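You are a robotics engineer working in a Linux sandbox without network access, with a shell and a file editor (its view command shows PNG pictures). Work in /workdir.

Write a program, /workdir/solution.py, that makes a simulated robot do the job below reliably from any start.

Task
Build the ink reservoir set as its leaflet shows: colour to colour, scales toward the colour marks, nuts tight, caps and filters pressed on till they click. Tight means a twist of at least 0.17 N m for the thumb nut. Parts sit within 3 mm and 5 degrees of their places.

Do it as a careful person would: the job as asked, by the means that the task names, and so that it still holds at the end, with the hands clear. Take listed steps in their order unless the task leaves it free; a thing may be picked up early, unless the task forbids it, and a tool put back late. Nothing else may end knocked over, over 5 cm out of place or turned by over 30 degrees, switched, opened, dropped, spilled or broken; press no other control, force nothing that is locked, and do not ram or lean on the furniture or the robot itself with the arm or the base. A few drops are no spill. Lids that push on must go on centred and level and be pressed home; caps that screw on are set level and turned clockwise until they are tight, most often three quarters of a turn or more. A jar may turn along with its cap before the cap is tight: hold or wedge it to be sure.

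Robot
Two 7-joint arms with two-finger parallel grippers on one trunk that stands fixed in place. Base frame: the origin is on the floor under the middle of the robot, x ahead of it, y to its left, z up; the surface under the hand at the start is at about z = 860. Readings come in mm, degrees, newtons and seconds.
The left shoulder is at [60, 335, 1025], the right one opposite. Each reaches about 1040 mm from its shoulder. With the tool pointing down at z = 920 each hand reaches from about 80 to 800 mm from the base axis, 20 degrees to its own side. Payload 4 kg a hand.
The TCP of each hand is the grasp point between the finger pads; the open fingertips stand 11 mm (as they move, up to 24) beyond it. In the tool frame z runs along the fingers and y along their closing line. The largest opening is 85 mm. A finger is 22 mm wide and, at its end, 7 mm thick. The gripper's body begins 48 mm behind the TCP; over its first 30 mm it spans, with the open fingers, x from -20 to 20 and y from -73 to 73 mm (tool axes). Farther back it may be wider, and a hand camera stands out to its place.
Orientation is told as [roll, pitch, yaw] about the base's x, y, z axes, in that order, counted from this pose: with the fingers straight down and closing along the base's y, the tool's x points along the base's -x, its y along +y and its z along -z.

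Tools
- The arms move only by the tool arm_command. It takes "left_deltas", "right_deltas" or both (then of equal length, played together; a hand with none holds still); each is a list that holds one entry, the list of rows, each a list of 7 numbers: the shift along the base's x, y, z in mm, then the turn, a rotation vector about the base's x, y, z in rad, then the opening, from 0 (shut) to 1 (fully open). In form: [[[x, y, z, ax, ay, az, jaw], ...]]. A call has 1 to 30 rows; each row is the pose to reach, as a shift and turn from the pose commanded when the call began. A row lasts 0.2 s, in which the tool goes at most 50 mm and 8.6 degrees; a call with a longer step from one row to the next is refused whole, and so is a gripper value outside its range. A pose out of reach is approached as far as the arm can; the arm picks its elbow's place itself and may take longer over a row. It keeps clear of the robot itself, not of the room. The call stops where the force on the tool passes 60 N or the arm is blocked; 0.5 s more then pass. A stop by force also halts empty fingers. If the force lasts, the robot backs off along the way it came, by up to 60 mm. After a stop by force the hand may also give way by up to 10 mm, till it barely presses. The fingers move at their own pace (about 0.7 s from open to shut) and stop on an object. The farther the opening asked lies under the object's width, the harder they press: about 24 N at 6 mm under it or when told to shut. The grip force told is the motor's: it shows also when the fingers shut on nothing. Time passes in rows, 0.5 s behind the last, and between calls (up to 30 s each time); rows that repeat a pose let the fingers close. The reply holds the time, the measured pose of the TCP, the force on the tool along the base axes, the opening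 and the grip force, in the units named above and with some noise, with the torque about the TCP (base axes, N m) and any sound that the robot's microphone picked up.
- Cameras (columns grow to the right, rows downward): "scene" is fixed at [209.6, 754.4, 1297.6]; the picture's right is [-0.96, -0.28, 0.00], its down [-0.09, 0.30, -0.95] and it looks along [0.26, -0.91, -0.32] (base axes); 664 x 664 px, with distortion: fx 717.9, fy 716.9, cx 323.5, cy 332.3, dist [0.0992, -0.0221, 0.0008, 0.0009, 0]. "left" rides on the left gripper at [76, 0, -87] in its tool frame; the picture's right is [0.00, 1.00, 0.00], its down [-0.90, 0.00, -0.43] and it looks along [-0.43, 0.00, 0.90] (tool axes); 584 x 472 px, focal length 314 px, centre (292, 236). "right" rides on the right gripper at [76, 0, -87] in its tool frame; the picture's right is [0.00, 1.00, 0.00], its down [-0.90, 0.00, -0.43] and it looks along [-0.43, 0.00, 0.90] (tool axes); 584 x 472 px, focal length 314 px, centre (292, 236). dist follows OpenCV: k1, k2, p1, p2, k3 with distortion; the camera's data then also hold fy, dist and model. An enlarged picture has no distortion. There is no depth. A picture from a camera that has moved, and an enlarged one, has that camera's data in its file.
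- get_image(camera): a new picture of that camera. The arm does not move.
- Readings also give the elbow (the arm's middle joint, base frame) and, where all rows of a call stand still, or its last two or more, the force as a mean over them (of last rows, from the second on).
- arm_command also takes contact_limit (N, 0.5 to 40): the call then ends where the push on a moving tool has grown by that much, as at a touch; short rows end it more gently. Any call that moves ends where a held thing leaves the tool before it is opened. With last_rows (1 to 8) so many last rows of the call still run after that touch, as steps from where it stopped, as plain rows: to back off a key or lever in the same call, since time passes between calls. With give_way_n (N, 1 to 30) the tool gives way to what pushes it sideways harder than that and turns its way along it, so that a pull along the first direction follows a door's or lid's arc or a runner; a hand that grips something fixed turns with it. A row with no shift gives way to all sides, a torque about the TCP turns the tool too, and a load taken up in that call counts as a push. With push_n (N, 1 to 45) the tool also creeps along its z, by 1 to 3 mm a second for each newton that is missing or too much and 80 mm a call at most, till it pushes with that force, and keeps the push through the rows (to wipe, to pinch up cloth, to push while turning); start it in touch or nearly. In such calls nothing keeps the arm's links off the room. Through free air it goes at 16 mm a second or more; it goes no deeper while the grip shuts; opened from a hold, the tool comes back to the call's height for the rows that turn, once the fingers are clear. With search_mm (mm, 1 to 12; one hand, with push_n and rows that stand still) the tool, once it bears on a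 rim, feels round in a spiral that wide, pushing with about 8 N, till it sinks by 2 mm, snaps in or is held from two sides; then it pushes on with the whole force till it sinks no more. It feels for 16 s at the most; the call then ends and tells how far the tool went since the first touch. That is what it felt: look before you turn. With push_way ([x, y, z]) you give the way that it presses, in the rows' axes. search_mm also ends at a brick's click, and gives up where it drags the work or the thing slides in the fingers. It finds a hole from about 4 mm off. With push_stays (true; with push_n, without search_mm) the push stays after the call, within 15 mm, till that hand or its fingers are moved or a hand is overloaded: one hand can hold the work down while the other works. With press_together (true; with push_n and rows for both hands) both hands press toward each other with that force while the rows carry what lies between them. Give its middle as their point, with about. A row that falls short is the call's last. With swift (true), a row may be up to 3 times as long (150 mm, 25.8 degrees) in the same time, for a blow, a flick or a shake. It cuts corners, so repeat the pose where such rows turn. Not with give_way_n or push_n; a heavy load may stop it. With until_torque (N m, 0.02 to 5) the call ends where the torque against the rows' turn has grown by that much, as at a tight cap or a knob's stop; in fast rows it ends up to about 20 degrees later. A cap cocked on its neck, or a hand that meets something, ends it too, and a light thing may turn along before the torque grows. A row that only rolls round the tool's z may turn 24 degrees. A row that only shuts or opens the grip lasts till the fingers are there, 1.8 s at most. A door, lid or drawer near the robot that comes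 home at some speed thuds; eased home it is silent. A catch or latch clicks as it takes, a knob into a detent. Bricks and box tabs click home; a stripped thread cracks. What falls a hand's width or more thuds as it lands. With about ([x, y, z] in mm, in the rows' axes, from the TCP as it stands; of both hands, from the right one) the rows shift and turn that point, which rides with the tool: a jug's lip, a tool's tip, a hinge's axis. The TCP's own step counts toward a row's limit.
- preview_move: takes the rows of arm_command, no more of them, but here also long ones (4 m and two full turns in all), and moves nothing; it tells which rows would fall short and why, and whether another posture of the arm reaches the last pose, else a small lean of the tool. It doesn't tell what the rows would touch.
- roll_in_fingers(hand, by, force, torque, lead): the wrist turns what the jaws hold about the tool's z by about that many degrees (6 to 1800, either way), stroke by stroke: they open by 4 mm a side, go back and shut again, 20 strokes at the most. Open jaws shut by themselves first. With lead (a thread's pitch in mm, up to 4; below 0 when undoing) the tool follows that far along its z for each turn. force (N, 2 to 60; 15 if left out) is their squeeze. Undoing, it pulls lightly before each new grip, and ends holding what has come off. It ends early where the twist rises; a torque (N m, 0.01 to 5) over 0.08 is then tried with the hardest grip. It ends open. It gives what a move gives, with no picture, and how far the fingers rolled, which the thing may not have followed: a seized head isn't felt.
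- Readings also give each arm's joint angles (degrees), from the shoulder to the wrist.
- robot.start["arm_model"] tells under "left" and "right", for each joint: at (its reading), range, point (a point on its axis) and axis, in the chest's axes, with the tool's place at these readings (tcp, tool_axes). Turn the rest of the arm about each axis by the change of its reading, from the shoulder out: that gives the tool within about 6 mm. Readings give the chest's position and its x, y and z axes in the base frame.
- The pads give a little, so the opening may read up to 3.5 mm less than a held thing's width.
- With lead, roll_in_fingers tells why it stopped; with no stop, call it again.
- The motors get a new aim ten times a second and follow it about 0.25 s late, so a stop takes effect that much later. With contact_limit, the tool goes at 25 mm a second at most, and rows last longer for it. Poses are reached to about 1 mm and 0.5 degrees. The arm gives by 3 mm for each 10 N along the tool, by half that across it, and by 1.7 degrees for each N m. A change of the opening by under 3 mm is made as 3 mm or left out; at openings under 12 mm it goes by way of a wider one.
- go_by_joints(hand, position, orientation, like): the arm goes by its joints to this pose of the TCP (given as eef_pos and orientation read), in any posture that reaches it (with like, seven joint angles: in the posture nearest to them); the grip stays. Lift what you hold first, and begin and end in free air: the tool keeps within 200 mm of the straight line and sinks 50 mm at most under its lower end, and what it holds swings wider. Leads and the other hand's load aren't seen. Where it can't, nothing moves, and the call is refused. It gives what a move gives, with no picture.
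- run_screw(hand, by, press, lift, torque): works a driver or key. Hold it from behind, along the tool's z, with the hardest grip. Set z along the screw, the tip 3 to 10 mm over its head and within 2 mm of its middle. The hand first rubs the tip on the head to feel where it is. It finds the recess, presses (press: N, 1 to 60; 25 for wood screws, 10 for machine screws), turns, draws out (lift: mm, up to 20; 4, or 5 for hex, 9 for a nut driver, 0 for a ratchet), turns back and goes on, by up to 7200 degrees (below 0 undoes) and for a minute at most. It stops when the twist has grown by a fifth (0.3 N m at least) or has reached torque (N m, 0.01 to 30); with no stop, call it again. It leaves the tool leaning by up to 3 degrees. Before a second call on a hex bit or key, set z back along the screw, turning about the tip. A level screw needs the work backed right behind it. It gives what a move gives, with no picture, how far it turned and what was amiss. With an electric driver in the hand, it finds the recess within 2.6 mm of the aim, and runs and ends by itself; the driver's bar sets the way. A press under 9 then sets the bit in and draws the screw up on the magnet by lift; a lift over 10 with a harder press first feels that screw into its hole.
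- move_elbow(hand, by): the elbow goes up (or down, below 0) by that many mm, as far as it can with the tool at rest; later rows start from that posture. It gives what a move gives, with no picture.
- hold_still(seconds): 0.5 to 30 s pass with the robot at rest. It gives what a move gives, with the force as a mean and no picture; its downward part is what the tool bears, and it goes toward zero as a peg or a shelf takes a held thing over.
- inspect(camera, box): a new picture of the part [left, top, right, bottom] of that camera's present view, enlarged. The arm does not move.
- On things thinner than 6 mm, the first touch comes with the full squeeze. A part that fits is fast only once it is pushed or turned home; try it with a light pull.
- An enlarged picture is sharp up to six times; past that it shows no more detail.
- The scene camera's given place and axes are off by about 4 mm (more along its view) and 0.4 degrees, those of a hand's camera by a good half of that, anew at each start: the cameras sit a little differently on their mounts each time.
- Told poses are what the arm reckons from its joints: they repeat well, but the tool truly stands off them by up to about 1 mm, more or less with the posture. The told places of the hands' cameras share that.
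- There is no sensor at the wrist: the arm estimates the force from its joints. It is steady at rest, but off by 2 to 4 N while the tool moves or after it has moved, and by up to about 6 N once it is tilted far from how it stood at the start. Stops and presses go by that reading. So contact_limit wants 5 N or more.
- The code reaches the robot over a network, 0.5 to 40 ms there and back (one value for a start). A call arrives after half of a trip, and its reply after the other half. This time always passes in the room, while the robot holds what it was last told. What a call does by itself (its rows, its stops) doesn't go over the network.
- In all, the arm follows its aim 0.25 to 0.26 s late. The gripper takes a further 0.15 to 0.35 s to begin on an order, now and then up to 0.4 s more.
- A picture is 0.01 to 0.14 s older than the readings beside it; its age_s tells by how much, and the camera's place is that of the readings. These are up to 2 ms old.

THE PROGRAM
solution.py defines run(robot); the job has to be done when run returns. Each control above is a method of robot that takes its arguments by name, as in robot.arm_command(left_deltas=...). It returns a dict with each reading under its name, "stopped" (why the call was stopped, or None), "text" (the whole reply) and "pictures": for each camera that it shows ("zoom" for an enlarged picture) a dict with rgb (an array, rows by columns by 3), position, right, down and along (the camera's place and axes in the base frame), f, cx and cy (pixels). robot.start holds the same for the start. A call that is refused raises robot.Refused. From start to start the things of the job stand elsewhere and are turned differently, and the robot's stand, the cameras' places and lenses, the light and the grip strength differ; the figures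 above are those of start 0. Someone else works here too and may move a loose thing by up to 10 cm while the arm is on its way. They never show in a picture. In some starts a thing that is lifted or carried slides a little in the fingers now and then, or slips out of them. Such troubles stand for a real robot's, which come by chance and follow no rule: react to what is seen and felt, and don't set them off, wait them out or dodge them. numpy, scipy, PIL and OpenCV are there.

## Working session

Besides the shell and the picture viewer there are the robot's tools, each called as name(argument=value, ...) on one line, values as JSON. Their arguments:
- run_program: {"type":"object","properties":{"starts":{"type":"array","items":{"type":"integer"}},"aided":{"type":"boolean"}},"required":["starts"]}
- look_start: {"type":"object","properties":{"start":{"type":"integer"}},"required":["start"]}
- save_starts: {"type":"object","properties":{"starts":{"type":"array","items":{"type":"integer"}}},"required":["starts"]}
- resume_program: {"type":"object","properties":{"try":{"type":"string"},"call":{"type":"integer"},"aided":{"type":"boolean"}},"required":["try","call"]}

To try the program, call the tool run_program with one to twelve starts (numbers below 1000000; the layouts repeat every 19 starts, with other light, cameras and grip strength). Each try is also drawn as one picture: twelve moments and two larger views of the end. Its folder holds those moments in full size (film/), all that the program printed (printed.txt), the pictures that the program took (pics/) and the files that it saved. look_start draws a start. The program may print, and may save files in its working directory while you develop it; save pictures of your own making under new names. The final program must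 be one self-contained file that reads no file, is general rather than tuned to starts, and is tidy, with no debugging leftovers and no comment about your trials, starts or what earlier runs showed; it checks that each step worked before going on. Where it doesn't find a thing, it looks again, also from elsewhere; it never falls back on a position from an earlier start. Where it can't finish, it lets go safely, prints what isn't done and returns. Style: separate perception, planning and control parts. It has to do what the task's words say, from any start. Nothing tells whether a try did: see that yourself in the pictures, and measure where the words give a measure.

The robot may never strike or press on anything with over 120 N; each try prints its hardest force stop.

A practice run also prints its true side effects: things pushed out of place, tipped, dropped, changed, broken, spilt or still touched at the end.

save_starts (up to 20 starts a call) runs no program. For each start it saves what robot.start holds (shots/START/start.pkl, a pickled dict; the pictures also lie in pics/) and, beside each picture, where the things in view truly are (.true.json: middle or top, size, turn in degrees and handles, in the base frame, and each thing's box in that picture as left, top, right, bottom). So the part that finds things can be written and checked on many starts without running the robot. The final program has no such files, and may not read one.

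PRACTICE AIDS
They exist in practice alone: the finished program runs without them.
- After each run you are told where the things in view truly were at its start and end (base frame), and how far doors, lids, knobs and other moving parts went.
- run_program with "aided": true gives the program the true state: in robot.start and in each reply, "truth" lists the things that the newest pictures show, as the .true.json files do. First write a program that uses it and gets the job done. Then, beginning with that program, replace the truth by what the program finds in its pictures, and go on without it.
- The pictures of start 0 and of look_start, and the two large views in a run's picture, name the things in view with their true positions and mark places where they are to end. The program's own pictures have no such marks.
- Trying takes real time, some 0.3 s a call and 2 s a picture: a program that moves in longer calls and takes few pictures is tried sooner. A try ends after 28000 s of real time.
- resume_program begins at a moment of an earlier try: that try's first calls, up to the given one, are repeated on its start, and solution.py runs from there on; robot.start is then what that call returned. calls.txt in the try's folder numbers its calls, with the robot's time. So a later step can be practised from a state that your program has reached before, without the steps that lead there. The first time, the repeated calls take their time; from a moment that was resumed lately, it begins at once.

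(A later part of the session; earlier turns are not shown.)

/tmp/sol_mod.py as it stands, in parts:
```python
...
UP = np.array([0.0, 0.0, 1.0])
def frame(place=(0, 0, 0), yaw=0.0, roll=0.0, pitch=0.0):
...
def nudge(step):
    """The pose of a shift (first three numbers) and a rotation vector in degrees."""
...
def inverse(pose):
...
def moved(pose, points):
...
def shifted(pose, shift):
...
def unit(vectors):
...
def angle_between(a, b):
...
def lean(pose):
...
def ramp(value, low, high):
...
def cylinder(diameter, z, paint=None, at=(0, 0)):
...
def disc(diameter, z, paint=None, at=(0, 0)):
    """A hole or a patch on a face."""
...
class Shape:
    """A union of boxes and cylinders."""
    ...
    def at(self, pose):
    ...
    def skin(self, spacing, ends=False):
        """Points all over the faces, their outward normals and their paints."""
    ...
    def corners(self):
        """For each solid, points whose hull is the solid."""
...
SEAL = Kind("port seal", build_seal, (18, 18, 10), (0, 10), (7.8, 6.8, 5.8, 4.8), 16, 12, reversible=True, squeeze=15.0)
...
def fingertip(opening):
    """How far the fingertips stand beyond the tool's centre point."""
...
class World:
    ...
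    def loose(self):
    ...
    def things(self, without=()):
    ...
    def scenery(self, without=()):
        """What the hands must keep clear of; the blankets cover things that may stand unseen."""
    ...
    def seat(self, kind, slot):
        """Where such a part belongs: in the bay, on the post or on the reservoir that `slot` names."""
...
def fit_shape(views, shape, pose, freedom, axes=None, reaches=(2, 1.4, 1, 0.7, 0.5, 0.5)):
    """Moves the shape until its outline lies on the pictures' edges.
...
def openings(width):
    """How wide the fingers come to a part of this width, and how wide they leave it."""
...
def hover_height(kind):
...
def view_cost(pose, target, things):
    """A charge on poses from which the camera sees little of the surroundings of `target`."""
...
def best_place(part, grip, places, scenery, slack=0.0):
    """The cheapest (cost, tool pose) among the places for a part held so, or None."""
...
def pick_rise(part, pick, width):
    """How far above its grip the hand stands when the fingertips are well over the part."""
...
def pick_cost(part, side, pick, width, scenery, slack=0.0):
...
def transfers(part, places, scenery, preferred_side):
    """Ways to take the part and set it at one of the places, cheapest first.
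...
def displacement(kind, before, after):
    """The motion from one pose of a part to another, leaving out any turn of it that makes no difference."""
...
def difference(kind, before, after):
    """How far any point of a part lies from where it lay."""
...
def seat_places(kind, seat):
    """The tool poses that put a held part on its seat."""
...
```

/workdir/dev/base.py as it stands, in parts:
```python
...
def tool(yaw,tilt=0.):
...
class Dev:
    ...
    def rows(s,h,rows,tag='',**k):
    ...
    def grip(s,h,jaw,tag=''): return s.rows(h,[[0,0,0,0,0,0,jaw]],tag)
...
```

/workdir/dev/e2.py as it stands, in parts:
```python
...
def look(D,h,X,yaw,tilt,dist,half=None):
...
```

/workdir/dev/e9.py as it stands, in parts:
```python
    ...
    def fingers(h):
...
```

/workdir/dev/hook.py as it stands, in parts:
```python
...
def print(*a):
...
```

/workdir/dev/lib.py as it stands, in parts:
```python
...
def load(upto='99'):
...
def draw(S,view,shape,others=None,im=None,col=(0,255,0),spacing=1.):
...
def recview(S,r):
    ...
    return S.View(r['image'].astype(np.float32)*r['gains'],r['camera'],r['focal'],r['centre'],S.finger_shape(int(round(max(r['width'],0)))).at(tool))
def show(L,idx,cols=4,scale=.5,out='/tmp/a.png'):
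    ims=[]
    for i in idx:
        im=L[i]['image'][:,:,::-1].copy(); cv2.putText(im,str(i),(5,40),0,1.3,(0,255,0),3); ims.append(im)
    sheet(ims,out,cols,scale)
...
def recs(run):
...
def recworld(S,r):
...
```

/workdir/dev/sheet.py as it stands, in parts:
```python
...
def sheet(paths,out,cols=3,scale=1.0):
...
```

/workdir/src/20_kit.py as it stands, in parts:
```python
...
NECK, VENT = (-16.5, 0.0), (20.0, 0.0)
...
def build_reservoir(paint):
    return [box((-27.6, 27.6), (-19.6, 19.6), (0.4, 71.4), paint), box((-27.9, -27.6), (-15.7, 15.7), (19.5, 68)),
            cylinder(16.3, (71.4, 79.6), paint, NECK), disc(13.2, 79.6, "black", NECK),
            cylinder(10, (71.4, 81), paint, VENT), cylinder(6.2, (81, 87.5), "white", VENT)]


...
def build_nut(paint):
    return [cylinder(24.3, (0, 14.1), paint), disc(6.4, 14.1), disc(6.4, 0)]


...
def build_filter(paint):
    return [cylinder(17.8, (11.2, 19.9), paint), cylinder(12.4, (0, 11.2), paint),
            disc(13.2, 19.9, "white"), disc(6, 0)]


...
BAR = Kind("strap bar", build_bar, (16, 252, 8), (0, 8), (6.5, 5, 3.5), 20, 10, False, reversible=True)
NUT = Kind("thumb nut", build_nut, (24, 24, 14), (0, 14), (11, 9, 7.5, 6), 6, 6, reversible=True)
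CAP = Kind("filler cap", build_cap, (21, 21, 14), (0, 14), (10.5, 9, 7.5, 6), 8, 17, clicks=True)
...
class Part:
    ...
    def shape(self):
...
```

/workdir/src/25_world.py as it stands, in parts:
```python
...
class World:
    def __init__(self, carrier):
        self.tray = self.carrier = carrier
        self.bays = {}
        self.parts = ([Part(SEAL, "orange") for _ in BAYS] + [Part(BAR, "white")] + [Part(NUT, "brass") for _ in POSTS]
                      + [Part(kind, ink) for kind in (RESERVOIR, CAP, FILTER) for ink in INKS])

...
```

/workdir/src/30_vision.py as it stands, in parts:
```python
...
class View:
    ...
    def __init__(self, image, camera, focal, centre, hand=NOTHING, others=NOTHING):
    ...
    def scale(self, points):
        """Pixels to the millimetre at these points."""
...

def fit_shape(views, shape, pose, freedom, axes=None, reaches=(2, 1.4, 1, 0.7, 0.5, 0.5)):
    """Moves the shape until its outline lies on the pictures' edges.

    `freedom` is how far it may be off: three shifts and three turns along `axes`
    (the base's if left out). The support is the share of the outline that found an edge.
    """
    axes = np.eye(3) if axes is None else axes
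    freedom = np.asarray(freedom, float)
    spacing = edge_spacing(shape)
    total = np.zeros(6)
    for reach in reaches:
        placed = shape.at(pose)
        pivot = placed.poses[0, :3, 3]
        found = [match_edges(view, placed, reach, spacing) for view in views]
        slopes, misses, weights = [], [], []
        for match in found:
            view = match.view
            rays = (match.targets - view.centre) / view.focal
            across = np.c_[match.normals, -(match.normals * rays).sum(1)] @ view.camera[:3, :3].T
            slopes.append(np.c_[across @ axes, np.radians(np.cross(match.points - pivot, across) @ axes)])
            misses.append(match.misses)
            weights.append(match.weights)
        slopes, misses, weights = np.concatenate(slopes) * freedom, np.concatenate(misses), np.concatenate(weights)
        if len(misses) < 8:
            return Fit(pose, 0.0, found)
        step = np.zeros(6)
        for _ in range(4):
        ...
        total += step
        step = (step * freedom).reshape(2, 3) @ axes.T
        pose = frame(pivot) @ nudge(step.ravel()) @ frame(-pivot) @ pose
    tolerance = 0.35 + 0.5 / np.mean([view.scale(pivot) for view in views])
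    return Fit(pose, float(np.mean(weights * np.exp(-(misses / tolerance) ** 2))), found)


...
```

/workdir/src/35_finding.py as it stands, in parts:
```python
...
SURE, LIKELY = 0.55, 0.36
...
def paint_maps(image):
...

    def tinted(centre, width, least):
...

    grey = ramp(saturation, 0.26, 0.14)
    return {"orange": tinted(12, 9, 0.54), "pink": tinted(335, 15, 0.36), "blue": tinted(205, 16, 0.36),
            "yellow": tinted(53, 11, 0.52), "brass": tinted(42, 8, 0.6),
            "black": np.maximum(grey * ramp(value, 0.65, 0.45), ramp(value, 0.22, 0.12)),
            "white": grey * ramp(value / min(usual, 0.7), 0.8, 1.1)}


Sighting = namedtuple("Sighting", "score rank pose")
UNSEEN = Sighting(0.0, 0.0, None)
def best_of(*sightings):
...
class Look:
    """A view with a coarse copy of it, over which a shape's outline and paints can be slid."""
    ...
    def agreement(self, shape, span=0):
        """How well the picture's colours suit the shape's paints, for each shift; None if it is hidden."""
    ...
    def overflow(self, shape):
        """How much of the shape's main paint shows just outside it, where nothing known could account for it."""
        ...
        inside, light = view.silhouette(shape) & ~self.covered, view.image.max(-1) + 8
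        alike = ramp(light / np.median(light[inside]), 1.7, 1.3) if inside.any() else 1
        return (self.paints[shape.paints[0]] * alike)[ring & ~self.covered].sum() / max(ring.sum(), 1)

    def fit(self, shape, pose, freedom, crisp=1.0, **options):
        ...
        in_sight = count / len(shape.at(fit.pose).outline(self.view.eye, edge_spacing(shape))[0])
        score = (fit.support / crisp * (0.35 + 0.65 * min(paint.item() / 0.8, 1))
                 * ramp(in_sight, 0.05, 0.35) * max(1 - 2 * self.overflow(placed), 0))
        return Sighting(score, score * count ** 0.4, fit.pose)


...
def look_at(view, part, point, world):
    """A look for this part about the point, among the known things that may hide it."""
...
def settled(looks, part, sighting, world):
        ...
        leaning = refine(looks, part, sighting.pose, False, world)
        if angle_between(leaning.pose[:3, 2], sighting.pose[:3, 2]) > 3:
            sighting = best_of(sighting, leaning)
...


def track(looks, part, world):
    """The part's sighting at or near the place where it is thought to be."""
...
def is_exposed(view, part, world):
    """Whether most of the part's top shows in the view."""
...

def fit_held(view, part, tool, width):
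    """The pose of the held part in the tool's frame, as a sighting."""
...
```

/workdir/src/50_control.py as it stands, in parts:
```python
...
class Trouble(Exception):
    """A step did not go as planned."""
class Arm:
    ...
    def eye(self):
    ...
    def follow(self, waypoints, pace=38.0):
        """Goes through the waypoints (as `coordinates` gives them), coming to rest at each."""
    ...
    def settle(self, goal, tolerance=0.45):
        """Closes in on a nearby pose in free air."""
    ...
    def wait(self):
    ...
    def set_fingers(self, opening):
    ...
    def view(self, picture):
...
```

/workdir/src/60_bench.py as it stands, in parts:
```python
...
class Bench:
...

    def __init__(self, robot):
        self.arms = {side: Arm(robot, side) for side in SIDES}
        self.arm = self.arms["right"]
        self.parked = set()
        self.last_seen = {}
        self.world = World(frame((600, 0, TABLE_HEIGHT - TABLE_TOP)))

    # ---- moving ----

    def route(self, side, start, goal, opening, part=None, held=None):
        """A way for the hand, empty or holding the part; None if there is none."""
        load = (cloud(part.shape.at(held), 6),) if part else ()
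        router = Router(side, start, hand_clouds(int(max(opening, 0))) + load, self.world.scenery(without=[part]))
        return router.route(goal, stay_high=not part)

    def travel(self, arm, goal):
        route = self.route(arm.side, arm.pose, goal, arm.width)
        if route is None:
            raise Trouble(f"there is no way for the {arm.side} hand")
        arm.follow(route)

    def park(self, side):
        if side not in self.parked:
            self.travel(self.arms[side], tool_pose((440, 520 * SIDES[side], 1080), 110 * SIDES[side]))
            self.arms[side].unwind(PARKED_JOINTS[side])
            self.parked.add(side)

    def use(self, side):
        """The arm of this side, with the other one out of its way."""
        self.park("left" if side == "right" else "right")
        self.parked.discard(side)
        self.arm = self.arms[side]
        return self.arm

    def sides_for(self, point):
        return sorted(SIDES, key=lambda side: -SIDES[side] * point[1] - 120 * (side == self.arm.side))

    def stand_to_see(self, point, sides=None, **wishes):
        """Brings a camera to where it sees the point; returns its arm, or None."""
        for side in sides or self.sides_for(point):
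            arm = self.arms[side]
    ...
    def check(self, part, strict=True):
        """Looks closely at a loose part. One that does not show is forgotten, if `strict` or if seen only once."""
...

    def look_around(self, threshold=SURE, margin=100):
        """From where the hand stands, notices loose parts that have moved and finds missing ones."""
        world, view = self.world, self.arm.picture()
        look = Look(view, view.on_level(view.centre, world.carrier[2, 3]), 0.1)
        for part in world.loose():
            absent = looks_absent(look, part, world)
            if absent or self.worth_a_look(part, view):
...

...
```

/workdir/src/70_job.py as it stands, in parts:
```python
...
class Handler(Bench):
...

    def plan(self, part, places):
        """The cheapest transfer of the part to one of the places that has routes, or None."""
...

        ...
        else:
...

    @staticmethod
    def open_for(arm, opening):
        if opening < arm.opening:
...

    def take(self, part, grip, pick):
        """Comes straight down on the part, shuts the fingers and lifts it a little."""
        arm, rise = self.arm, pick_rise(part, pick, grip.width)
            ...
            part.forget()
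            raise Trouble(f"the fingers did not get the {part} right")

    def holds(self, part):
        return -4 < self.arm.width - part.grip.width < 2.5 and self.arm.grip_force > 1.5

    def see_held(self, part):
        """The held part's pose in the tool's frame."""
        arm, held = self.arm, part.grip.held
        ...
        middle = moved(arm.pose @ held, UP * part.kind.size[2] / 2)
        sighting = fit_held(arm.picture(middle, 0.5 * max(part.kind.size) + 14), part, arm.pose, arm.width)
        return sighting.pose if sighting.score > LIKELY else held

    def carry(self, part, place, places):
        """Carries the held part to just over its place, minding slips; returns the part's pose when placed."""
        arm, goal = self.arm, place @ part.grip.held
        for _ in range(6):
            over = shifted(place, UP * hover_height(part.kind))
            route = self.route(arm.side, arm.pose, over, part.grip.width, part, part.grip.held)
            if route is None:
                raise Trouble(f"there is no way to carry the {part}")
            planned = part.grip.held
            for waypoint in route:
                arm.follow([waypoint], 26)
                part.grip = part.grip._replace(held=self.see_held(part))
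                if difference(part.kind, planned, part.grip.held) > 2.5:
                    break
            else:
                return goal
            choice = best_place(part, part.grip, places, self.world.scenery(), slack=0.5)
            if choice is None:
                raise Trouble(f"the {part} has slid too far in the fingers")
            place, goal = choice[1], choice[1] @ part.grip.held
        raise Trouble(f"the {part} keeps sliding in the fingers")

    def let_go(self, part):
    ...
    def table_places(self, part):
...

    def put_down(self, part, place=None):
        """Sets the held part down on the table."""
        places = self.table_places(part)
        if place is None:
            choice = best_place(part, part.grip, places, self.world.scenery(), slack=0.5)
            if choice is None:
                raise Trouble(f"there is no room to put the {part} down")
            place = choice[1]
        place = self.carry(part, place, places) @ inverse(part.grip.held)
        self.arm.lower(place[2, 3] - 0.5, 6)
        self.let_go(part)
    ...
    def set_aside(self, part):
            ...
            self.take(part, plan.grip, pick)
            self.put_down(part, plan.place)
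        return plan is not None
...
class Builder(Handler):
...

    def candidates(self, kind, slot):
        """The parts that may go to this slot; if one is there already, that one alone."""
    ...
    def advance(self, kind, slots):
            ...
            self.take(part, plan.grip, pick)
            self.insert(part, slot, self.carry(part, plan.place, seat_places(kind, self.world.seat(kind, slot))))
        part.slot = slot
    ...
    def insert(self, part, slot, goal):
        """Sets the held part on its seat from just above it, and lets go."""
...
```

```bash
cd /workdir; python3 - <<'EOF'
def sub(f,a,b,cnt=1):
    s=open(f).read(); assert a in s,(f,a); open(f,'w').write(s.replace(a,b,cnt))
sub('src/20_kit.py','cylinder(24.3, (0, 14.1), paint), disc(6.4, 14.1)','cylinder(24.6, (0, 13.9), paint), disc(6.4, 13.9)')
sub('src/20_kit.py','6, 6, reversible=True)','6, 6, reversible=True, crisp=0.85)')
sub('src/20_kit.py','(81, 87.5), "white", VENT','(81, 87.5), "pale", VENT')
sub('src/20_kit.py','disc(13.2, 19.9, "white")','disc(13.2, 19.9, "pale")')
sub('src/25_world.py','Part(BAR, "white")','Part(BAR, "pale")')
sub('src/35_finding.py','''    grey = ramp(saturation, 0.26, 0.14)
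''','''    grey = ramp(saturation, 0.26, 0.14)
    white = grey * ramp(value / min(usual, 0.7), 0.8, 1.1)
''')
sub('src/35_finding.py','''            "white": grey * ramp(value / min(usual, 0.7), 0.8, 1.1)}''','''            "white": white, "pale": 0.45 * white + 0.55 * ramp(saturation, 0.34, 0.2)}''')
sub('src/35_finding.py','''ramp(light / np.median(light[inside]), 1.7, 1.3)''','''ramp(light / np.percentile(light[inside], 30), 1.7, 1.3)''')
sub('src/35_finding.py','''        if angle_between(leaning.pose[:3, 2], sighting.pose[:3, 2]) > 3:''','''        if angle_between(leaning.pose[:3, 2], sighting.pose[:3, 2]) > (10 if part.kind.round else 3):''')
EOF
cat > dev/t_check.py <<'EOF'
import sys,time; sys.path.insert(0,'/workdir/dev')
from lib import *
S=load('40'); rows=[]
for run in sys.argv[1:]:
    L=recs(run); seen=set()
    for i,r in enumerate(L):
        if not r['stack'] or r['stack'][-1]!='check' or not r['truth']: continue
        W=recworld(S,r); p=min((p for p in W.parts if p.pose is not None),key=lambda p:np.linalg.norm(p.middle-r['args'][0]))
        key=(str(p),tuple((r['camera'][:3,3]/6).round()))
        if key in seen: continue
        seen.add(key)
        ts=[t for t in r['truth'] if t['name']==str(p) and np.linalg.norm(t['centre']-p.middle)<10]
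        if not ts: continue
        t=ts[0]; look=S.look_at(recview(S,r),p,p.middle,W); s=S.track([look],p,W)
        e=np.abs(S.moved(s.pose,S.UP*p.kind.size[2]/2)-t['centre']).max() if s.pose is not None else -1
        rows.append((p.kind.name,p.paint=='black',s.score,e))
        if s.score<0.6 or e>2.5 or abs(S.lean(s.pose)-t['tilt'])>4:
            pl=p.shape.at(s.pose); f=S.fit_shape([look.view],p.shape,s.pose,(1,1,0,0,0,0),reaches=(1.2,.7,.5)); a=look.agreement(pl)
            print(run,i,p,'S%.2f e%.1f lean%.0f/%s sup%.2f paint%s over%.2f exposed%d d%.0f'%(s.score,e,S.lean(s.pose),t['tilt'],f.support,a is not None and '%.2f'%a.item(),look.overflow(pl),S.is_exposed(look.view,p,W),np.linalg.norm(look.view.eye-p.middle)))
for k in sorted({r[:2] for r in rows}):
    a=np.array([r[2:] for r in rows if r[:2]==k]); print(k,len(a),np.percentile(a[:,0],[0,10,50]).round(2),np.percentile(a[:,1],[50,90]).round(1))
EOF
(python3 dev/t_check.py 24.0 24.3 > /tmp/c1 &  sleep 3; python3 dev/t_check.py 24.1 24.2 > /tmp/c2; wait); cat /tmp/c1 /tmp/c2
```

```text
24.0 56 yellow reservoir S0.65 e8.4 lean0/0 sup0.51 paint0.86 over0.00 exposed1 d216
24.0 66 strap bar S0.48 e2.9 lean0/0 sup0.87 paint0.66 over0.19 exposed1 d342
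24.0 72 thumb nut S0.30 e0.7 lean0/0 sup0.81 paint0.00 over0.05 exposed1 d249
24.0 80 black reservoir S0.68 e8.4 lean0/0 sup0.54 paint0.84 over0.01 exposed1 d344
24.0 83 blue reservoir S0.88 e8.4 lean0/0 sup0.68 paint0.88 over0.00 exposed1 d242
24.0 85 pink reservoir S0.69 e8.4 lean0/0 sup0.55 paint0.77 over0.00 exposed1 d220
24.0 95 strap bar S0.35 e3.7 lean5/0 sup0.92 paint0.97 over0.31 exposed1 d130
24.0 119 blue reservoir S0.84 e8.4 lean0/0 sup0.65 paint0.90 over0.00 exposed1 d188
24.0 126 yellow reservoir S0.84 e8.4 lean0/0 sup0.66 paint0.85 over0.00 exposed1 d188
24.0 134 pink reservoir S0.81 e8.4 lean0/0 sup0.63 paint0.81 over0.00 exposed1 d189
24.0 136 black reservoir S0.77 e8.4 lean0/0 sup0.74 paint0.57 over0.00 exposed1 d183
24.0 142 black reservoir S0.46 e8.6 lean0/0 sup0.58 paint0.85 over0.19 exposed1 d185
24.0 149 strap bar S0.56 e1.2 lean0/0 sup0.77 paint0.94 over0.13 exposed1 d145
24.0 199 black filler cap S0.54 e1.4 lean0/0 sup0.84 paint1.00 over0.18 exposed1 d146
24.0 228 black vent filter S0.46 e1.4 lean0/0 sup0.78 paint0.90 over0.20 exposed1 d154
24.0 261 black vent filter S0.45 e2.8 lean18/0 sup0.61 paint0.90 over0.13 exposed1 d155
24.0 876 black vent filter S0.43 e1.3 lean0/0 sup0.73 paint0.95 over0.21 exposed1 d150
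24.3 51 black reservoir S0.77 e10.0 lean1/0 sup0.67 paint0.94 over0.05 exposed1 d244
24.3 52 blue reservoir S0.80 e10.3 lean1/0 sup0.63 paint0.80 over0.00 exposed1 d277
24.3 56 strap bar S0.59 e3.0 lean0/0 sup0.93 paint0.60 over0.12 exposed1 d347
24.3 69 yellow reservoir S0.85 e8.5 lean0/0 sup0.71 paint0.71 over0.00 exposed1 d97
24.3 75 port seal S0.25 e2.7 lean14/0 sup0.62 paint0.64 over0.00 exposed0 d149
24.3 77 pink reservoir S0.80 e8.4 lean0/0 sup0.63 paint0.81 over0.00 exposed1 d86
24.3 78 port seal S0.00 e0.8 lean0/0 sup0.00 paintFalse over0.00 exposed0 d152
24.3 104 port seal S0.00 e1.1 lean0/0 sup0.00 paintFalse over0.00 exposed0 d153
('filler cap', False) 11 [0.72 0.73 0.86] [0.9 1.4]
('filler cap', True) 3 [0.54 0.58 0.78] [0.9 1.3]
('port seal', False) 15 [0.   0.1  0.91] [0.8 1.4]
('reservoir', False) 9 [0.65 0.68 0.81] [8.4 8.8]
('reservoir', True) 4 [0.46 0.53 0.72] [8.5 9.6]
('strap bar', False) 4 [0.35 0.39 0.52] [3.  3.5]
('thumb nut', False) 6 [0.3  0.46 0.72] [0.7 1.3]
('vent filter', True) 6 [0.43 0.44 0.58] [1.4 2.2]
24.1 47 thumb nut S0.94 e2.8 lean1/0 sup0.80 paint0.92 over0.00 exposed1 d329
24.1 52 blue reservoir S0.77 e8.4 lean0/0 sup0.60 paint0.84 over0.00 exposed1 d241
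24.1 65 port seal S0.30 e17.5 lean90/0 sup0.67 paint0.17 over0.04 exposed1 d339
24.1 67 yellow reservoir S0.64 e8.4 lean0/0 sup0.52 paint0.76 over0.00 exposed1 d270
24.1 75 strap bar S0.61 e3.0 lean0/0 sup0.94 paint0.60 over0.11 exposed1 d345
24.1 83 thumb nut S0.57 e1.3 lean0/0 sup0.81 paint0.31 over0.00 exposed1 d262
24.1 101 black reservoir S0.75 e8.4 lean0/0 sup0.65 paint0.97 over0.05 exposed1 d348
24.1 107 black reservoir S0.59 e8.4 lean0/0 sup0.51 paint0.77 over0.04 exposed1 d257
24.1 124 strap bar S0.73 e4.8 lean6/0 sup0.94 paint0.90 over0.12 exposed1 d139
24.1 148 pink reservoir S0.65 e8.4 lean0/0 sup0.54 paint0.72 over0.00 exposed1 d282
24.1 149 yellow reservoir S0.82 e8.4 lean0/0 sup0.64 paint0.91 over0.00 exposed1 d253
24.1 163 black reservoir S0.67 e8.4 lean0/0 sup0.63 paint0.94 over0.08 exposed1 d192
24.1 165 pink reservoir S0.79 e8.4 lean0/0 sup0.62 paint0.90 over0.00 exposed1 d228
24.1 175 pink reservoir S0.79 e8.4 lean0/0 sup0.62 paint0.84 over0.00 exposed1 d193
24.1 187 blue reservoir S0.80 e8.5 lean0/0 sup0.62 paint0.91 over0.00 exposed1 d191
24.1 195 yellow reservoir S0.79 e8.5 lean0/0 sup0.62 paint0.89 over0.01 exposed1 d191
24.1 210 strap bar S0.66 e3.3 lean6/0 sup0.78 paint0.94 over0.07 exposed1 d147
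24.2 69 pink reservoir S0.71 e8.6 lean0/0 sup0.56 paint0.92 over0.00 exposed1 d243
24.2 81 strap bar S0.59 e3.2 lean0/0 sup0.92 paint0.58 over0.11 exposed1 d344
24.2 101 blue reservoir S0.79 e10.7 lean1/0 sup0.61 paint0.84 over0.00 exposed1 d248
24.2 102 yellow reservoir S0.82 e10.5 lean1/0 sup0.64 paint0.81 over0.00 exposed1 d203
24.2 132 strap bar S0.47 e3.1 lean0/0 sup0.84 paint1.00 over0.22 exposed1 d119
24.2 138 blue reservoir S0.74 e8.6 lean0/0 sup0.57 paint0.89 over0.00 exposed1 d189
24.2 146 yellow reservoir S0.78 e8.6 lean0/0 sup0.61 paint0.87 over0.00 exposed1 d190
24.2 155 pink reservoir S0.74 e8.6 lean0/0 sup0.58 paint0.89 over0.00 exposed1 d195
24.2 162 pink reservoir S0.79 e8.6 lean0/0 sup0.61 paint0.94 over0.00 exposed1 d191
24.2 163 pink reservoir S0.72 e8.6 lean0/0 sup0.56 paint0.90 over0.00 exposed1 d184
24.2 175 black vent filter S0.31 e1.2 lean0/0 sup0.89 paint0.95 over0.33 exposed1 d245
24.2 195 black reservoir S0.64 e8.6 lean0/0 sup0.62 paint0.93 over0.10 exposed1 d193
24.2 203 strap bar S0.76 e5.5 lean0/0 sup0.78 paint0.90 over0.02 exposed1 d145
24.2 224 thumb nut S0.49 e0.5 lean0/0 sup0.59 paint0.70 over0.11 exposed1 d152
24.2 275 black vent filter S0.27 e1.5 lean17/0 sup0.59 paint0.96 over0.27 exposed1 d152
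24.2 302 black vent filter S0.67 e2.1 lean7/0 sup0.69 paint0.98 over0.01 exposed1 d162
24.2 355 blue vent filter S0.58 e1.7 lean95/93 sup0.70 paint0.59 over0.00 exposed1 d155
24.2 364 blue vent filter S0.60 e1.6 lean97/93 sup0.65 paint0.69 over0.00 exposed1 d155
24.2 365 blue vent filter S0.69 e1.7 lean98/93 sup0.69 paint0.98 over0.00 exposed1 d159
24.2 1105 black vent filter S0.37 e1.5 lean9/0 sup0.63 paint0.98 over0.21 exposed1 d152
('filler cap', False) 16 [0.76 0.81 0.87] [1.1 1.5]
('filler cap', True) 6 [0.61 0.63 0.74] [0.4 1.4]
('port seal', False) 17 [0.3  0.71 0.91] [1.1 1.6]
('reservoir', False) 16 [0.64 0.68 0.78] [8.5 9.6]
('reservoir', True) 4 [0.59 0.6  0.65] [8.4 8.5]
('strap bar', False) 6 [0.47 0.53 0.64] [3.3 5.2]
('thumb nut', False) 11 [0.49 0.57 0.75] [0.9 1.6]
('vent filter', False) 8 [0.58 0.59 0.67] [1.1 1.7]
('vent filter', True) 9 [0.27 0.3  0.67] [1.5 2.2]
```

```bash
cd /workdir; cat > dev/vv.py <<'EOF'
# vv.py cols scale [o] run:idx ...
import sys; sys.path.insert(0,'/workdir/dev')
from lib import *
a=sys.argv[3:]; over='o' in a; ims=[]; C={}
if over: S=load('40')
for x in a:
    if x=='o': continue
    run,i=x.split(':'); 
    if run not in C: C={run:recs(run)}
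    r=C[run][int(i)]; im=r['image'][:,:,::-1].copy()
    if over:
        W=recworld(S,r); v=recview(S,r); sh=W.things()
        for p in W.parts:
            if p.grip: sh=sh+p.shape.at(r['tool']@p.grip.held)
        draw(S,v,sh,im=im,spacing=2.)
    cv2.putText(im,x,(5,40),0,1.2,(0,255,255),3); ims.append(im)
sheet(ims,'/tmp/a.png',int(sys.argv[1]),float(sys.argv[2]))
EOF
python3 dev/vv.py 4 0.5 24.0:72 24.0:95 24.1:83 24.1:65 24.1:124 24.2:224 24.2:1105 24.2:175; python3 - <<'EOF'
import sys; sys.path.insert(0,'/workdir/dev')
from lib import *
for run,i in (('24.0',72),('24.1',83),('24.1',65),('24.2',224)):
    r=recs(run)[i]; im=(r['image']*r['gains']/255).astype(np.float32); h=cv2.cvtColor(im,cv2.COLOR_RGB2HSV)
    v=np.array(r['args'][0]); c=(v-r['camera'][:3,3])@r['camera'][:3,:3]; u=(c[:2]/c[2]*r['focal']+r['centre']).astype(int); k=int(7*r['focal']/c[2])
    print(run,i,r['gains'].round(2),[h[u[1]+dy,u[0]+dx].round(2).tolist() for dx,dy in ((k,0),(-k,0),(0,k))])
EOF
```

```text
24.0 72 [0.95 1.   1.06] [[194.52000427246094, 0.07000000029802322, 1.0199999809265137], [119.9000015258789, 0.05000000074505806, 1.0], [211.9600067138672, 0.10000000149011612, 1.0499999523162842]]
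24.1 83 [0.93 1.   1.05] [[73.83000183105469, 0.3100000023841858, 1.0], [119.37999725341797, 0.07999999821186066, 1.0], [80.58999633789062, 0.2199999988079071, 1.0]]
24.1 65 [0.92 1.   1.07] [[322.4800109863281, 0.47999998927116394, 0.9200000166893005], [305.42999267578125, 0.029999999329447746, 0.27000001072883606], [4.230000019073486, 0.9100000262260437, 0.2199999988079071]]
24.2 224 [0.96 1.   1.07] [[42.869998931884766, 0.8199999928474426, 0.33000001311302185], [36.13999938964844, 0.9399999976158142, 0.07999999821186066], [37.779998779296875, 0.8500000238418579, 0.17000000178813934]]
```

View /tmp/a.png

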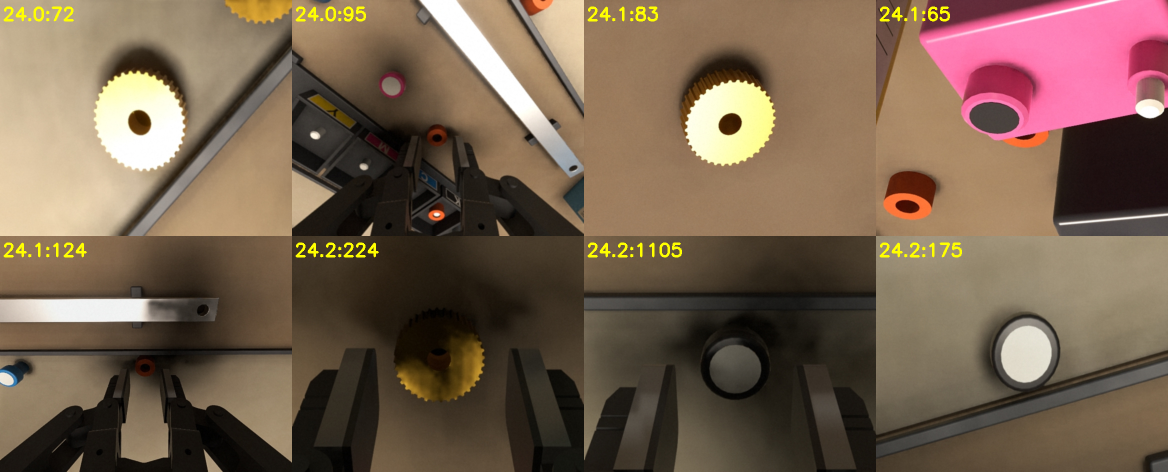

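```bash
cd /workdir; python3 - <<'EOF'
def sub(f,a,b,cnt=1):
    s=open(f).read(); assert a in s,(f,a); open(f,'w').write(s.replace(a,b,cnt))
sub('src/35_finding.py','''"brass": tinted(42, 8, 0.6),''','''"brass": np.maximum(tinted(42, 8, 0.6), 0.44 * ramp(value, 0.9, 0.98)),''')
sub('src/35_finding.py','''        score = (fit.support / crisp * (0.35 + 0.65 * min(paint.item() / 0.8, 1))
                 * ramp(in_sight, 0.05, 0.35) * max(1 - 2 * self.overflow(placed), 0))
''','''        shadows = 0.25 * (shape.paints[0] in ("black", "pale"))
        score = (fit.support / crisp * (0.35 + 0.65 * min(paint.item() / 0.8, 1))
                 * ramp(in_sight, 0.05, 0.35) * ramp(self.overflow(placed) - shadows, 0.5, 0))
''')
s=open('src/35_finding.py').read()
i=s.index('def fit_held(')
s=s[:i]+'''def pad_contact(part, held, width):
    """The middle of what lies between the pads, in the part's frame; None if nothing does."""
    points = part.shape.skin(min(part.kind.size) / 6, ends=True)[0]
    x, _, z = moved(held, points).T
    between = (np.abs(x) < 11) & (z < fingertip(width) - 0.5)
    return points[between].mean(0) if between.any() else None


def fit_held(view, part, tool, width, lifted):
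    """The pose of the held part in the tool's frame, as a sighting.

    One picture hardly tells depth. So a part that still stands is kept on its level, and a
    lifted one is taken to slide only downward and to turn only about the pads, unless it clearly did not.
    """
    shape, start, closing = part.shape, tool @ part.grip.held, tool[:3, 1]
    if part.kind is SEAL:
        shape = Shape(shape.poses, shape.half * [1, min(width / SEAL.size[1], 1), 1], shape.round, shape.paints)
    down = unit(closing * closing[2] - UP)
    pivot = pad_contact(part, part.grip.held, width)
    look = Look(view, start[:3, 3], 0.5 if part.kind.round else 1.0)

    def fit(pose, freedom, weight):
        found = look.fit(shape, pose, freedom, part.kind.crisp, pivot=pivot,
                         axes=np.transpose([np.cross(closing, down), closing, down]))
        held = inverse(tool) @ found.pose
        return Sighting(found.score, weight * found.rank, held) if pad_contact(part, held, width) is not None else UNSEEN

    def likeliest(slides, reach):
        centre = start[:3, 3] if pivot is None else moved(start, pivot)
        slips = [frame(centre + down * slide) @ nudge(np.r_[0, 0, 0, pitch * closing]) @ frame(-centre) @ start
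                 for slide in slides for pitch in (0, -10, 10, -20, 20, -32, 32)]
        return sorted(((look.scan(shape, slip, reach), slip) for slip in slips), key=lambda pair: -pair[0].rank)[:3]

    likely = (0, 0.4, 2, 0.3, 3, 0) if lifted else (2, 0.6, 0, 0.5, 3, 0)
    best = fit(start, likely, 1)
    if best.score < 0.75:
        slides = range(-4, 15, 2) if lifted else (0,)
        best = best_of(best, *(fit(slip if lifted else scan.pose, likely, 0.92)
                               for scan, slip in likeliest(slides, 1.5 if lifted else 6)))
    if best.score < 0.6:
        free = (2, 0.6, 3, 8 if part.kind is SEAL else 0.5, 8, 0)
        best = best_of(best, *(fit(scan.pose, free, 0.75) for scan, _ in likeliest((0, -4, 4, 8), 9)))
    return best
'''
open('src/35_finding.py','w').write(s)
sub('src/30_vision.py','''def fit_shape(views, shape, pose, freedom, axes=None, reaches=(2, 1.4, 1, 0.7, 0.5, 0.5)):''','''def fit_shape(views, shape, pose, freedom, axes=None, pivot=None, reaches=(2, 1.4, 1, 0.7, 0.5, 0.5)):''')
sub('src/30_vision.py','''    `freedom` is how far it may be off: three shifts and three turns along `axes`
    (the base's if left out). The support is the share of the outline that found an edge.
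    """
    axes = np.eye(3) if axes is None else axes
''','''    `freedom` is how far it may be off: three shifts, and three turns about its point `pivot`, along
    `axes` (the base's if left out). The support is the share of the outline that found an edge.
    """
    axes = np.eye(3) if axes is None else axes
    pivot = shape.poses[0, :3, 3] if pivot is None else pivot
''')
s=open('src/30_vision.py').read()
s=s.replace('''        placed = shape.at(pose)
        pivot = placed.poses[0, :3, 3]
''','''        placed, centre = shape.at(pose), moved(pose, pivot)
''').replace('match.points - pivot','match.points - centre').replace('frame(pivot) @ nudge(step.ravel()) @ frame(-pivot)','frame(centre) @ nudge(step.ravel()) @ frame(-centre)').replace('view.scale(pivot)','view.scale(centre)')
open('src/30_vision.py','w').write(s)

s=open('src/70_job.py').read()
i=s.index('    def plan(self, part, places):'); j=s.index('    @staticmethod\n    def open_for')
s=s[:i]+'''    def __init__(self, robot):
        super().__init__(robot)
        self.attempts = Counter()

    def plan(self, part, places):
        """A cheap transfer of the part to one of the places that has routes, or None. It varies after failures."""
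        found = []
        for plan in islice(transfers(part, places, self.world.scenery(without=[part]), self.arm.side), 12):
            side, held, width = plan.grip
            over_pick = shifted(plan.pick, UP * pick_rise(part, plan.pick, width))
            over_place = shifted(plan.place, UP * hover_height(part.kind))
            if (self.route(side, self.arms[side].pose, over_pick, openings(width)[0])
                    and self.route(side, plan.pick, over_place, width, part, held)):
                found.append(plan)
            if len(found) > max(self.attempts[part] - 2, 0) % 6:
                break
        return found[-1] if found else None

    def approach(self, part, plan):
        """Goes over the part and looks at it; returns the grip's pose, or None if the plan no longer suits."""
        arm, width, before = self.use(plan.grip.side), plan.grip.width, part.pose
        over = shifted(plan.pick, UP * pick_rise(part, plan.pick, width))
        hidden = view_cost(over, moved(before, UP * part.kind.size[2]), self.world.things(without=[part])) > 1
        if hidden and self.stand_to_see(part.middle, [arm.side], distance=190) and not self.stays(part):
            return None
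        arm.set_fingers(min(arm.opening, openings(width)[0]))
        self.travel(arm, over)
        arm.set_fingers(openings(width)[0])
        arm.wait()
        if not hidden and not self.stays(part):
            return None
        pick = displacement(part.kind, before, part.pose) @ plan.pick
        fits = pick_cost(part, arm.side, pick, width, self.world.scenery(without=[part]), slack=0.7) is not None
        return pick if fits else None

    def stays(self, part):
        """Looks at the part and around it; returns whether it is still about where it was."""
        before = part.pose
        self.check(part)
        self.look_around(known=part)
        return part.pose is not None and difference(part.kind, before, part.pose) < 5

'''+s[s.index('    def take(self'):]
s=s.replace('''            raise Trouble(f"the fingers did not get the {part} right")
''','''            raise Trouble(f"the fingers did not get the {part} right")
        self.see_held(part, lifted=False)
''')
s=s.replace('"""Comes straight down on the part, shuts the fingers and lifts it a little."""','"""Comes straight down on the part and shuts the fingers on it."""')
s=s.replace('''    def see_held(self, part):
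        """The held part's pose in the tool's frame."""''','''    def see_held(self, part, lifted=True):
        """Notes how the part now sits in the fingers."""''')
s=s.replace('''part, arm.pose, arm.width)
        return sighting.pose if sighting.score > LIKELY else held
''','''part, arm.pose, arm.width, lifted)
        if sighting.score > LIKELY:
            part.grip = part.grip._replace(held=sighting.pose)
''')
s=s.replace('part.grip = part.grip._replace(held=self.see_held(part))','self.see_held(part)')
s=s.replace('''    def __init__(self, robot):
        super().__init__(robot)
        self.attempts = Counter()

    def candidates''','''    def candidates''')
# carry works from the planned pose of the part
s=s.replace('''    def carry(self, part, place, places):
        """Carries the held part to just over its place, minding slips; returns the part's pose when placed."""
        arm, goal = self.arm, place @ part.grip.held
        for _ in range(6):
            over = shifted(place, UP * hover_height(part.kind))
            route = self.route(arm.side, arm.pose, over, part.grip.width, part, part.grip.held)
            if route is None:
                raise Trouble(f"there is no way to carry the {part}")
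            planned = part.grip.held
            for waypoint in route:
                arm.follow([waypoint], 26)
                self.see_held(part)
                if difference(part.kind, planned, part.grip.held) > 2.5:
                    break
            else:
                return goal
            choice = best_place(part, part.grip, places, self.world.scenery(), slack=0.5)
            if choice is None:
                raise Trouble(f"the {part} has slid too far in the fingers")
            place, goal = choice[1], choice[1] @ part.grip.held
        raise Trouble(f"the {part} keeps sliding in the fingers")
''','''    def carry(self, part, places, plan=None):
        """Carries the held part to just over one of the places, minding slips; returns its pose when placed."""
        arm = self.arm
        held, place = (plan.grip.held, plan.place) if plan else (None, None)
        for _ in range(6):
            if held is None or difference(part.kind, held, part.grip.held) > 2.5:
                choice = best_place(part, part.grip, places, self.world.scenery(), slack=0.5)
                if choice is None:
                    raise Trouble(f"the {part} cannot be set down as it is held")
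                held, place = part.grip.held, choice[1]
            over = shifted(place, UP * hover_height(part.kind))
            route = self.route(arm.side, arm.pose, over, part.grip.width, part, part.grip.held)
            if route is None:
                raise Trouble(f"there is no way to carry the {part}")
            for waypoint in route:
                arm.follow([waypoint], 26)
                self.see_held(part)
                if difference(part.kind, held, part.grip.held) > 2.5:
                    break
            else:
                return place @ held
        raise Trouble(f"the {part} keeps sliding in the fingers")
''')
s=s.replace('''    def put_down(self, part, place=None):
        """Sets the held part down on the table."""
        places = self.table_places(part)
        if place is None:
            choice = best_place(part, part.grip, places, self.world.scenery(), slack=0.5)
            if choice is None:
                raise Trouble(f"there is no room to put the {part} down")
            place = choice[1]
        place = self.carry(part, place, places) @ inverse(part.grip.held)
''','''    def put_down(self, part, plan=None):
        """Sets the held part down on the table."""
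        place = self.carry(part, self.table_places(part), plan) @ inverse(part.grip.held)
        self.arm.settle(shifted(place, UP * hover_height(part.kind)))
''')
s=s.replace('self.put_down(part, plan.place)','self.put_down(part, plan)')
s=s.replace('self.carry(part, plan.place, seat_places(kind, self.world.seat(kind, slot)))','self.carry(part, seat_places(kind, self.world.seat(kind, slot)), plan)')
open('src/70_job.py','w').write(s)
sub('src/60_bench.py','''    def look_around(self, threshold=SURE, margin=100):
        """From where the hand stands, notices loose parts that have moved and finds missing ones."""''','''    def look_around(self, threshold=SURE, margin=100, known=None):
        """From where the hand stands, notices loose parts that have moved and finds missing ones."""''')
sub('src/60_bench.py','''        for part in world.loose():
            absent''','''        for part in [part for part in world.loose() if part is not known]:
            absent''')
EOF
cat > dev/t_held.py <<'EOF'
import sys,time; sys.path.insert(0,'/workdir/dev')
from lib import *
S=load('40'); f=lambda a:np.round(a,1).tolist(); rows=[]
for run in sys.argv[1:]:
  L=recs(run); held=None
  for i,r in enumerate(L):
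    W=recworld(S,r); p=[p for p in W.parts if p.grip]
    if not p: held=None; continue
    if not r['args'] or 'align' in r['stack']: continue
    p=p[0]; t0=time.time()
    if held is not None: p.grip=p.grip._replace(held=held)
    s=S.fit_held(recview(S,r),p,r['tool'],r['width'],held is not None); held=s.pose if s.score>S.LIKELY else p.grip.held
    pose=r['tool']@held; c=np.concatenate(p.shape.at(pose).corners()); m=(c.min(0)+c.max(0))/2
    ts=[t for t in r['truth'] or [] if t['name']==str(p)]
    if not ts: continue
    t=min(ts,key=lambda t:np.linalg.norm(m-t['centre'])); e=(m-t['centre'])@r['tool'][:3,:3]; dl=abs(S.lean(pose)-t['tilt'])
    rows.append((p.kind.name,s.score,*e,dl))
    if s.score<.5 or np.abs(e).max()>2.4 or dl>5: print(run,i,p,'%.2f'%s.score,f(held[:3,3]),f(e),round(S.lean(pose),1),t['tilt'])
for k in sorted({r[0] for r in rows}):
    a=np.array([r[1:] for r in rows if r[0]==k]); print(k,len(a),np.percentile(a[:,0],[0,50]).round(2),'mean',a[:,1:].mean(0).round(1),'sd',a[:,1:].std(0).round(1))
EOF
(python3 dev/t_held.py 24.0 24.3 21.0 > /tmp/c1 &  sleep 3; python3 dev/t_held.py 24.1 24.2 > /tmp/c2; wait); cat /tmp/c1 /tmp/c2
```

```text
24.0 129 yellow reservoir 0.76 [-6.2, 1.0, 58.4] [-2.5, -0.1, 1.5] 0.8 1
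24.0 130 yellow reservoir 0.75 [-5.8, 1.0, 58.9] [-2.6, 0.6, 1.8] 0.9 1
24.0 131 yellow reservoir 0.77 [-5.6, 0.6, 59.2] [-2.7, 0.3, 1.4] 0.6 1
24.0 139 pink reservoir 0.43 [-7.9, 0.0, 55.4] [-1.4, -0.1, -0.1] 1.8 0
24.0 218 pink filler cap 0.49 [-3.6, -0.2, 28.0] [0.1, 0.8, 0.7] 4.0 0
24.0 223 yellow filler cap 0.75 [-0.8, -0.2, 27.8] [-2.6, -1.1, 0.9] 2.1 0
24.0 225 yellow filler cap 0.42 [-0.5, -0.3, 27.6] [-1.8, -1.2, 1.0] 4.1 0
21.0 98 port seal 0.71 [-1.2, -0.0, 28.7] [-2.4, 0.2, 1.7] 0.5 0
21.0 99 port seal 0.69 [-1.2, 0.1, 28.6] [-2.6, -0.5, 0.9] 0.6 0
21.0 116 blue reservoir 0.80 [-6.2, 0.1, 56.5] [-2.5, -0.6, 1.2] 0.8 0
21.0 123 yellow reservoir 0.73 [-6.7, 0.5, 58.0] [-2.6, -0.2, 0.7] 0.3 1
21.0 124 yellow reservoir 0.74 [-8.5, 0.8, 65.4] [-2.6, -0.7, 1.6] 0.4 2
21.0 125 yellow reservoir 0.69 [-8.5, 0.2, 65.5] [-3.3, 0.1, 2.2] 0.5 2
21.0 126 yellow reservoir 0.70 [-8.7, -0.1, 65.6] [-2.7, -0.9, 2.5] 0.9 1
21.0 127 yellow reservoir 0.71 [-8.2, 0.3, 65.0] [-2.5, -0.7, 2.3] 1.3 1
21.0 134 pink reservoir 0.59 [-7.5, 0.8, 59.0] [-2.6, 0.1, 0.5] 0.1 1
21.0 143 black reservoir 0.70 [-0.5, -0.4, 78.9] [-1.6, -0.6, 2.8] 0.6 1
filler cap 13 [0.42 0.72] mean [-0.7 -0.4  0.7  3.7] sd [0.8 1.  0.5 0.9]
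port seal 35 [0.58 0.8 ] mean [-1.  -0.1  0.   0.5] sd [0.9 0.6 0.9 0.3]
reservoir 30 [0.43 0.7 ] mean [-1.9 -0.4  1.   0.7] sd [0.7 0.5 1.  0.4]
strap bar 6 [0.63 0.72] mean [-1.1 -0.1  0.4  0.3] sd [0.2 0.2 0.5 0.2]
thumb nut 15 [0.54 0.63] mean [-0.1  0.4 -0.4  1.6] sd [0.9 0.5 1.1 1.1]
24.1 272 blue filler cap 0.48 [-3.1, -0.2, 26.8] [0.7, -1.1, 0.3] 3.8 1
24.1 286 pink filler cap 0.48 [-5.3, -0.7, 28.1] [0.9, -1.0, -0.2] 4.7 0
24.2 160 pink reservoir 0.68 [-25.5, 0.6, 49.7] [-9.6, 0.9, -0.5] 20.3 2
24.2 168 pink reservoir 0.36 [0.4, -1.5, 56.8] [0.1, -0.9, 0.2] 0.5 0
24.2 216 thumb nut 0.49 [-0.8, 0.9, 27.1] [-0.1, 1.1, -0.6] 5.9 0
24.2 263 yellow filler cap 0.80 [4.0, -0.1, 27.6] [0.3, -0.3, 0.4] 5.1 0
24.2 363 blue vent filter 0.46 [-20.8, -0.6, 18.5] [-1.1, -0.3, 1.0] 91.0 88
24.2 367 blue vent filter 0.75 [3.6, 0.7, 29.5] [-2.1, -0.5, 3.2] 101.8 93
filler cap 29 [0.48 0.73] mean [-0.4 -0.1  0.5  2.9] sd [1.1 0.7 0.5 1.6]
port seal 25 [0.61 0.75] mean [-0.2  0.   0.2  0.4] sd [0.7 0.9 0.8 0.3]
reservoir 32 [0.36 0.77] mean [-1.   0.4  0.8  1.2] sd [1.7 1.  0.8 3.1]
strap bar 7 [0.53 0.65] mean [-0.1 -0.4  0.8  0.6] sd [0.7 1.2 0.9 0.3]
thumb nut 18 [0.49 0.69] mean [ 0.3 -0.3 -0.2  1.4] sd [0.6 0.8 0.7 1.5]
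vent filter 14 [0.46 0.58] mean [-0.7 -0.6  0.6  1.8] sd [0.9 0.6 1.1 2.1]
```

```bash
cd /workdir; python3 dev/vv.py 4 0.55 24.2:160 24.2:161 24.2:263 24.0:223 24.0:225 24.1:286 24.2:168 24.0:216
```

```text
(no output)
```

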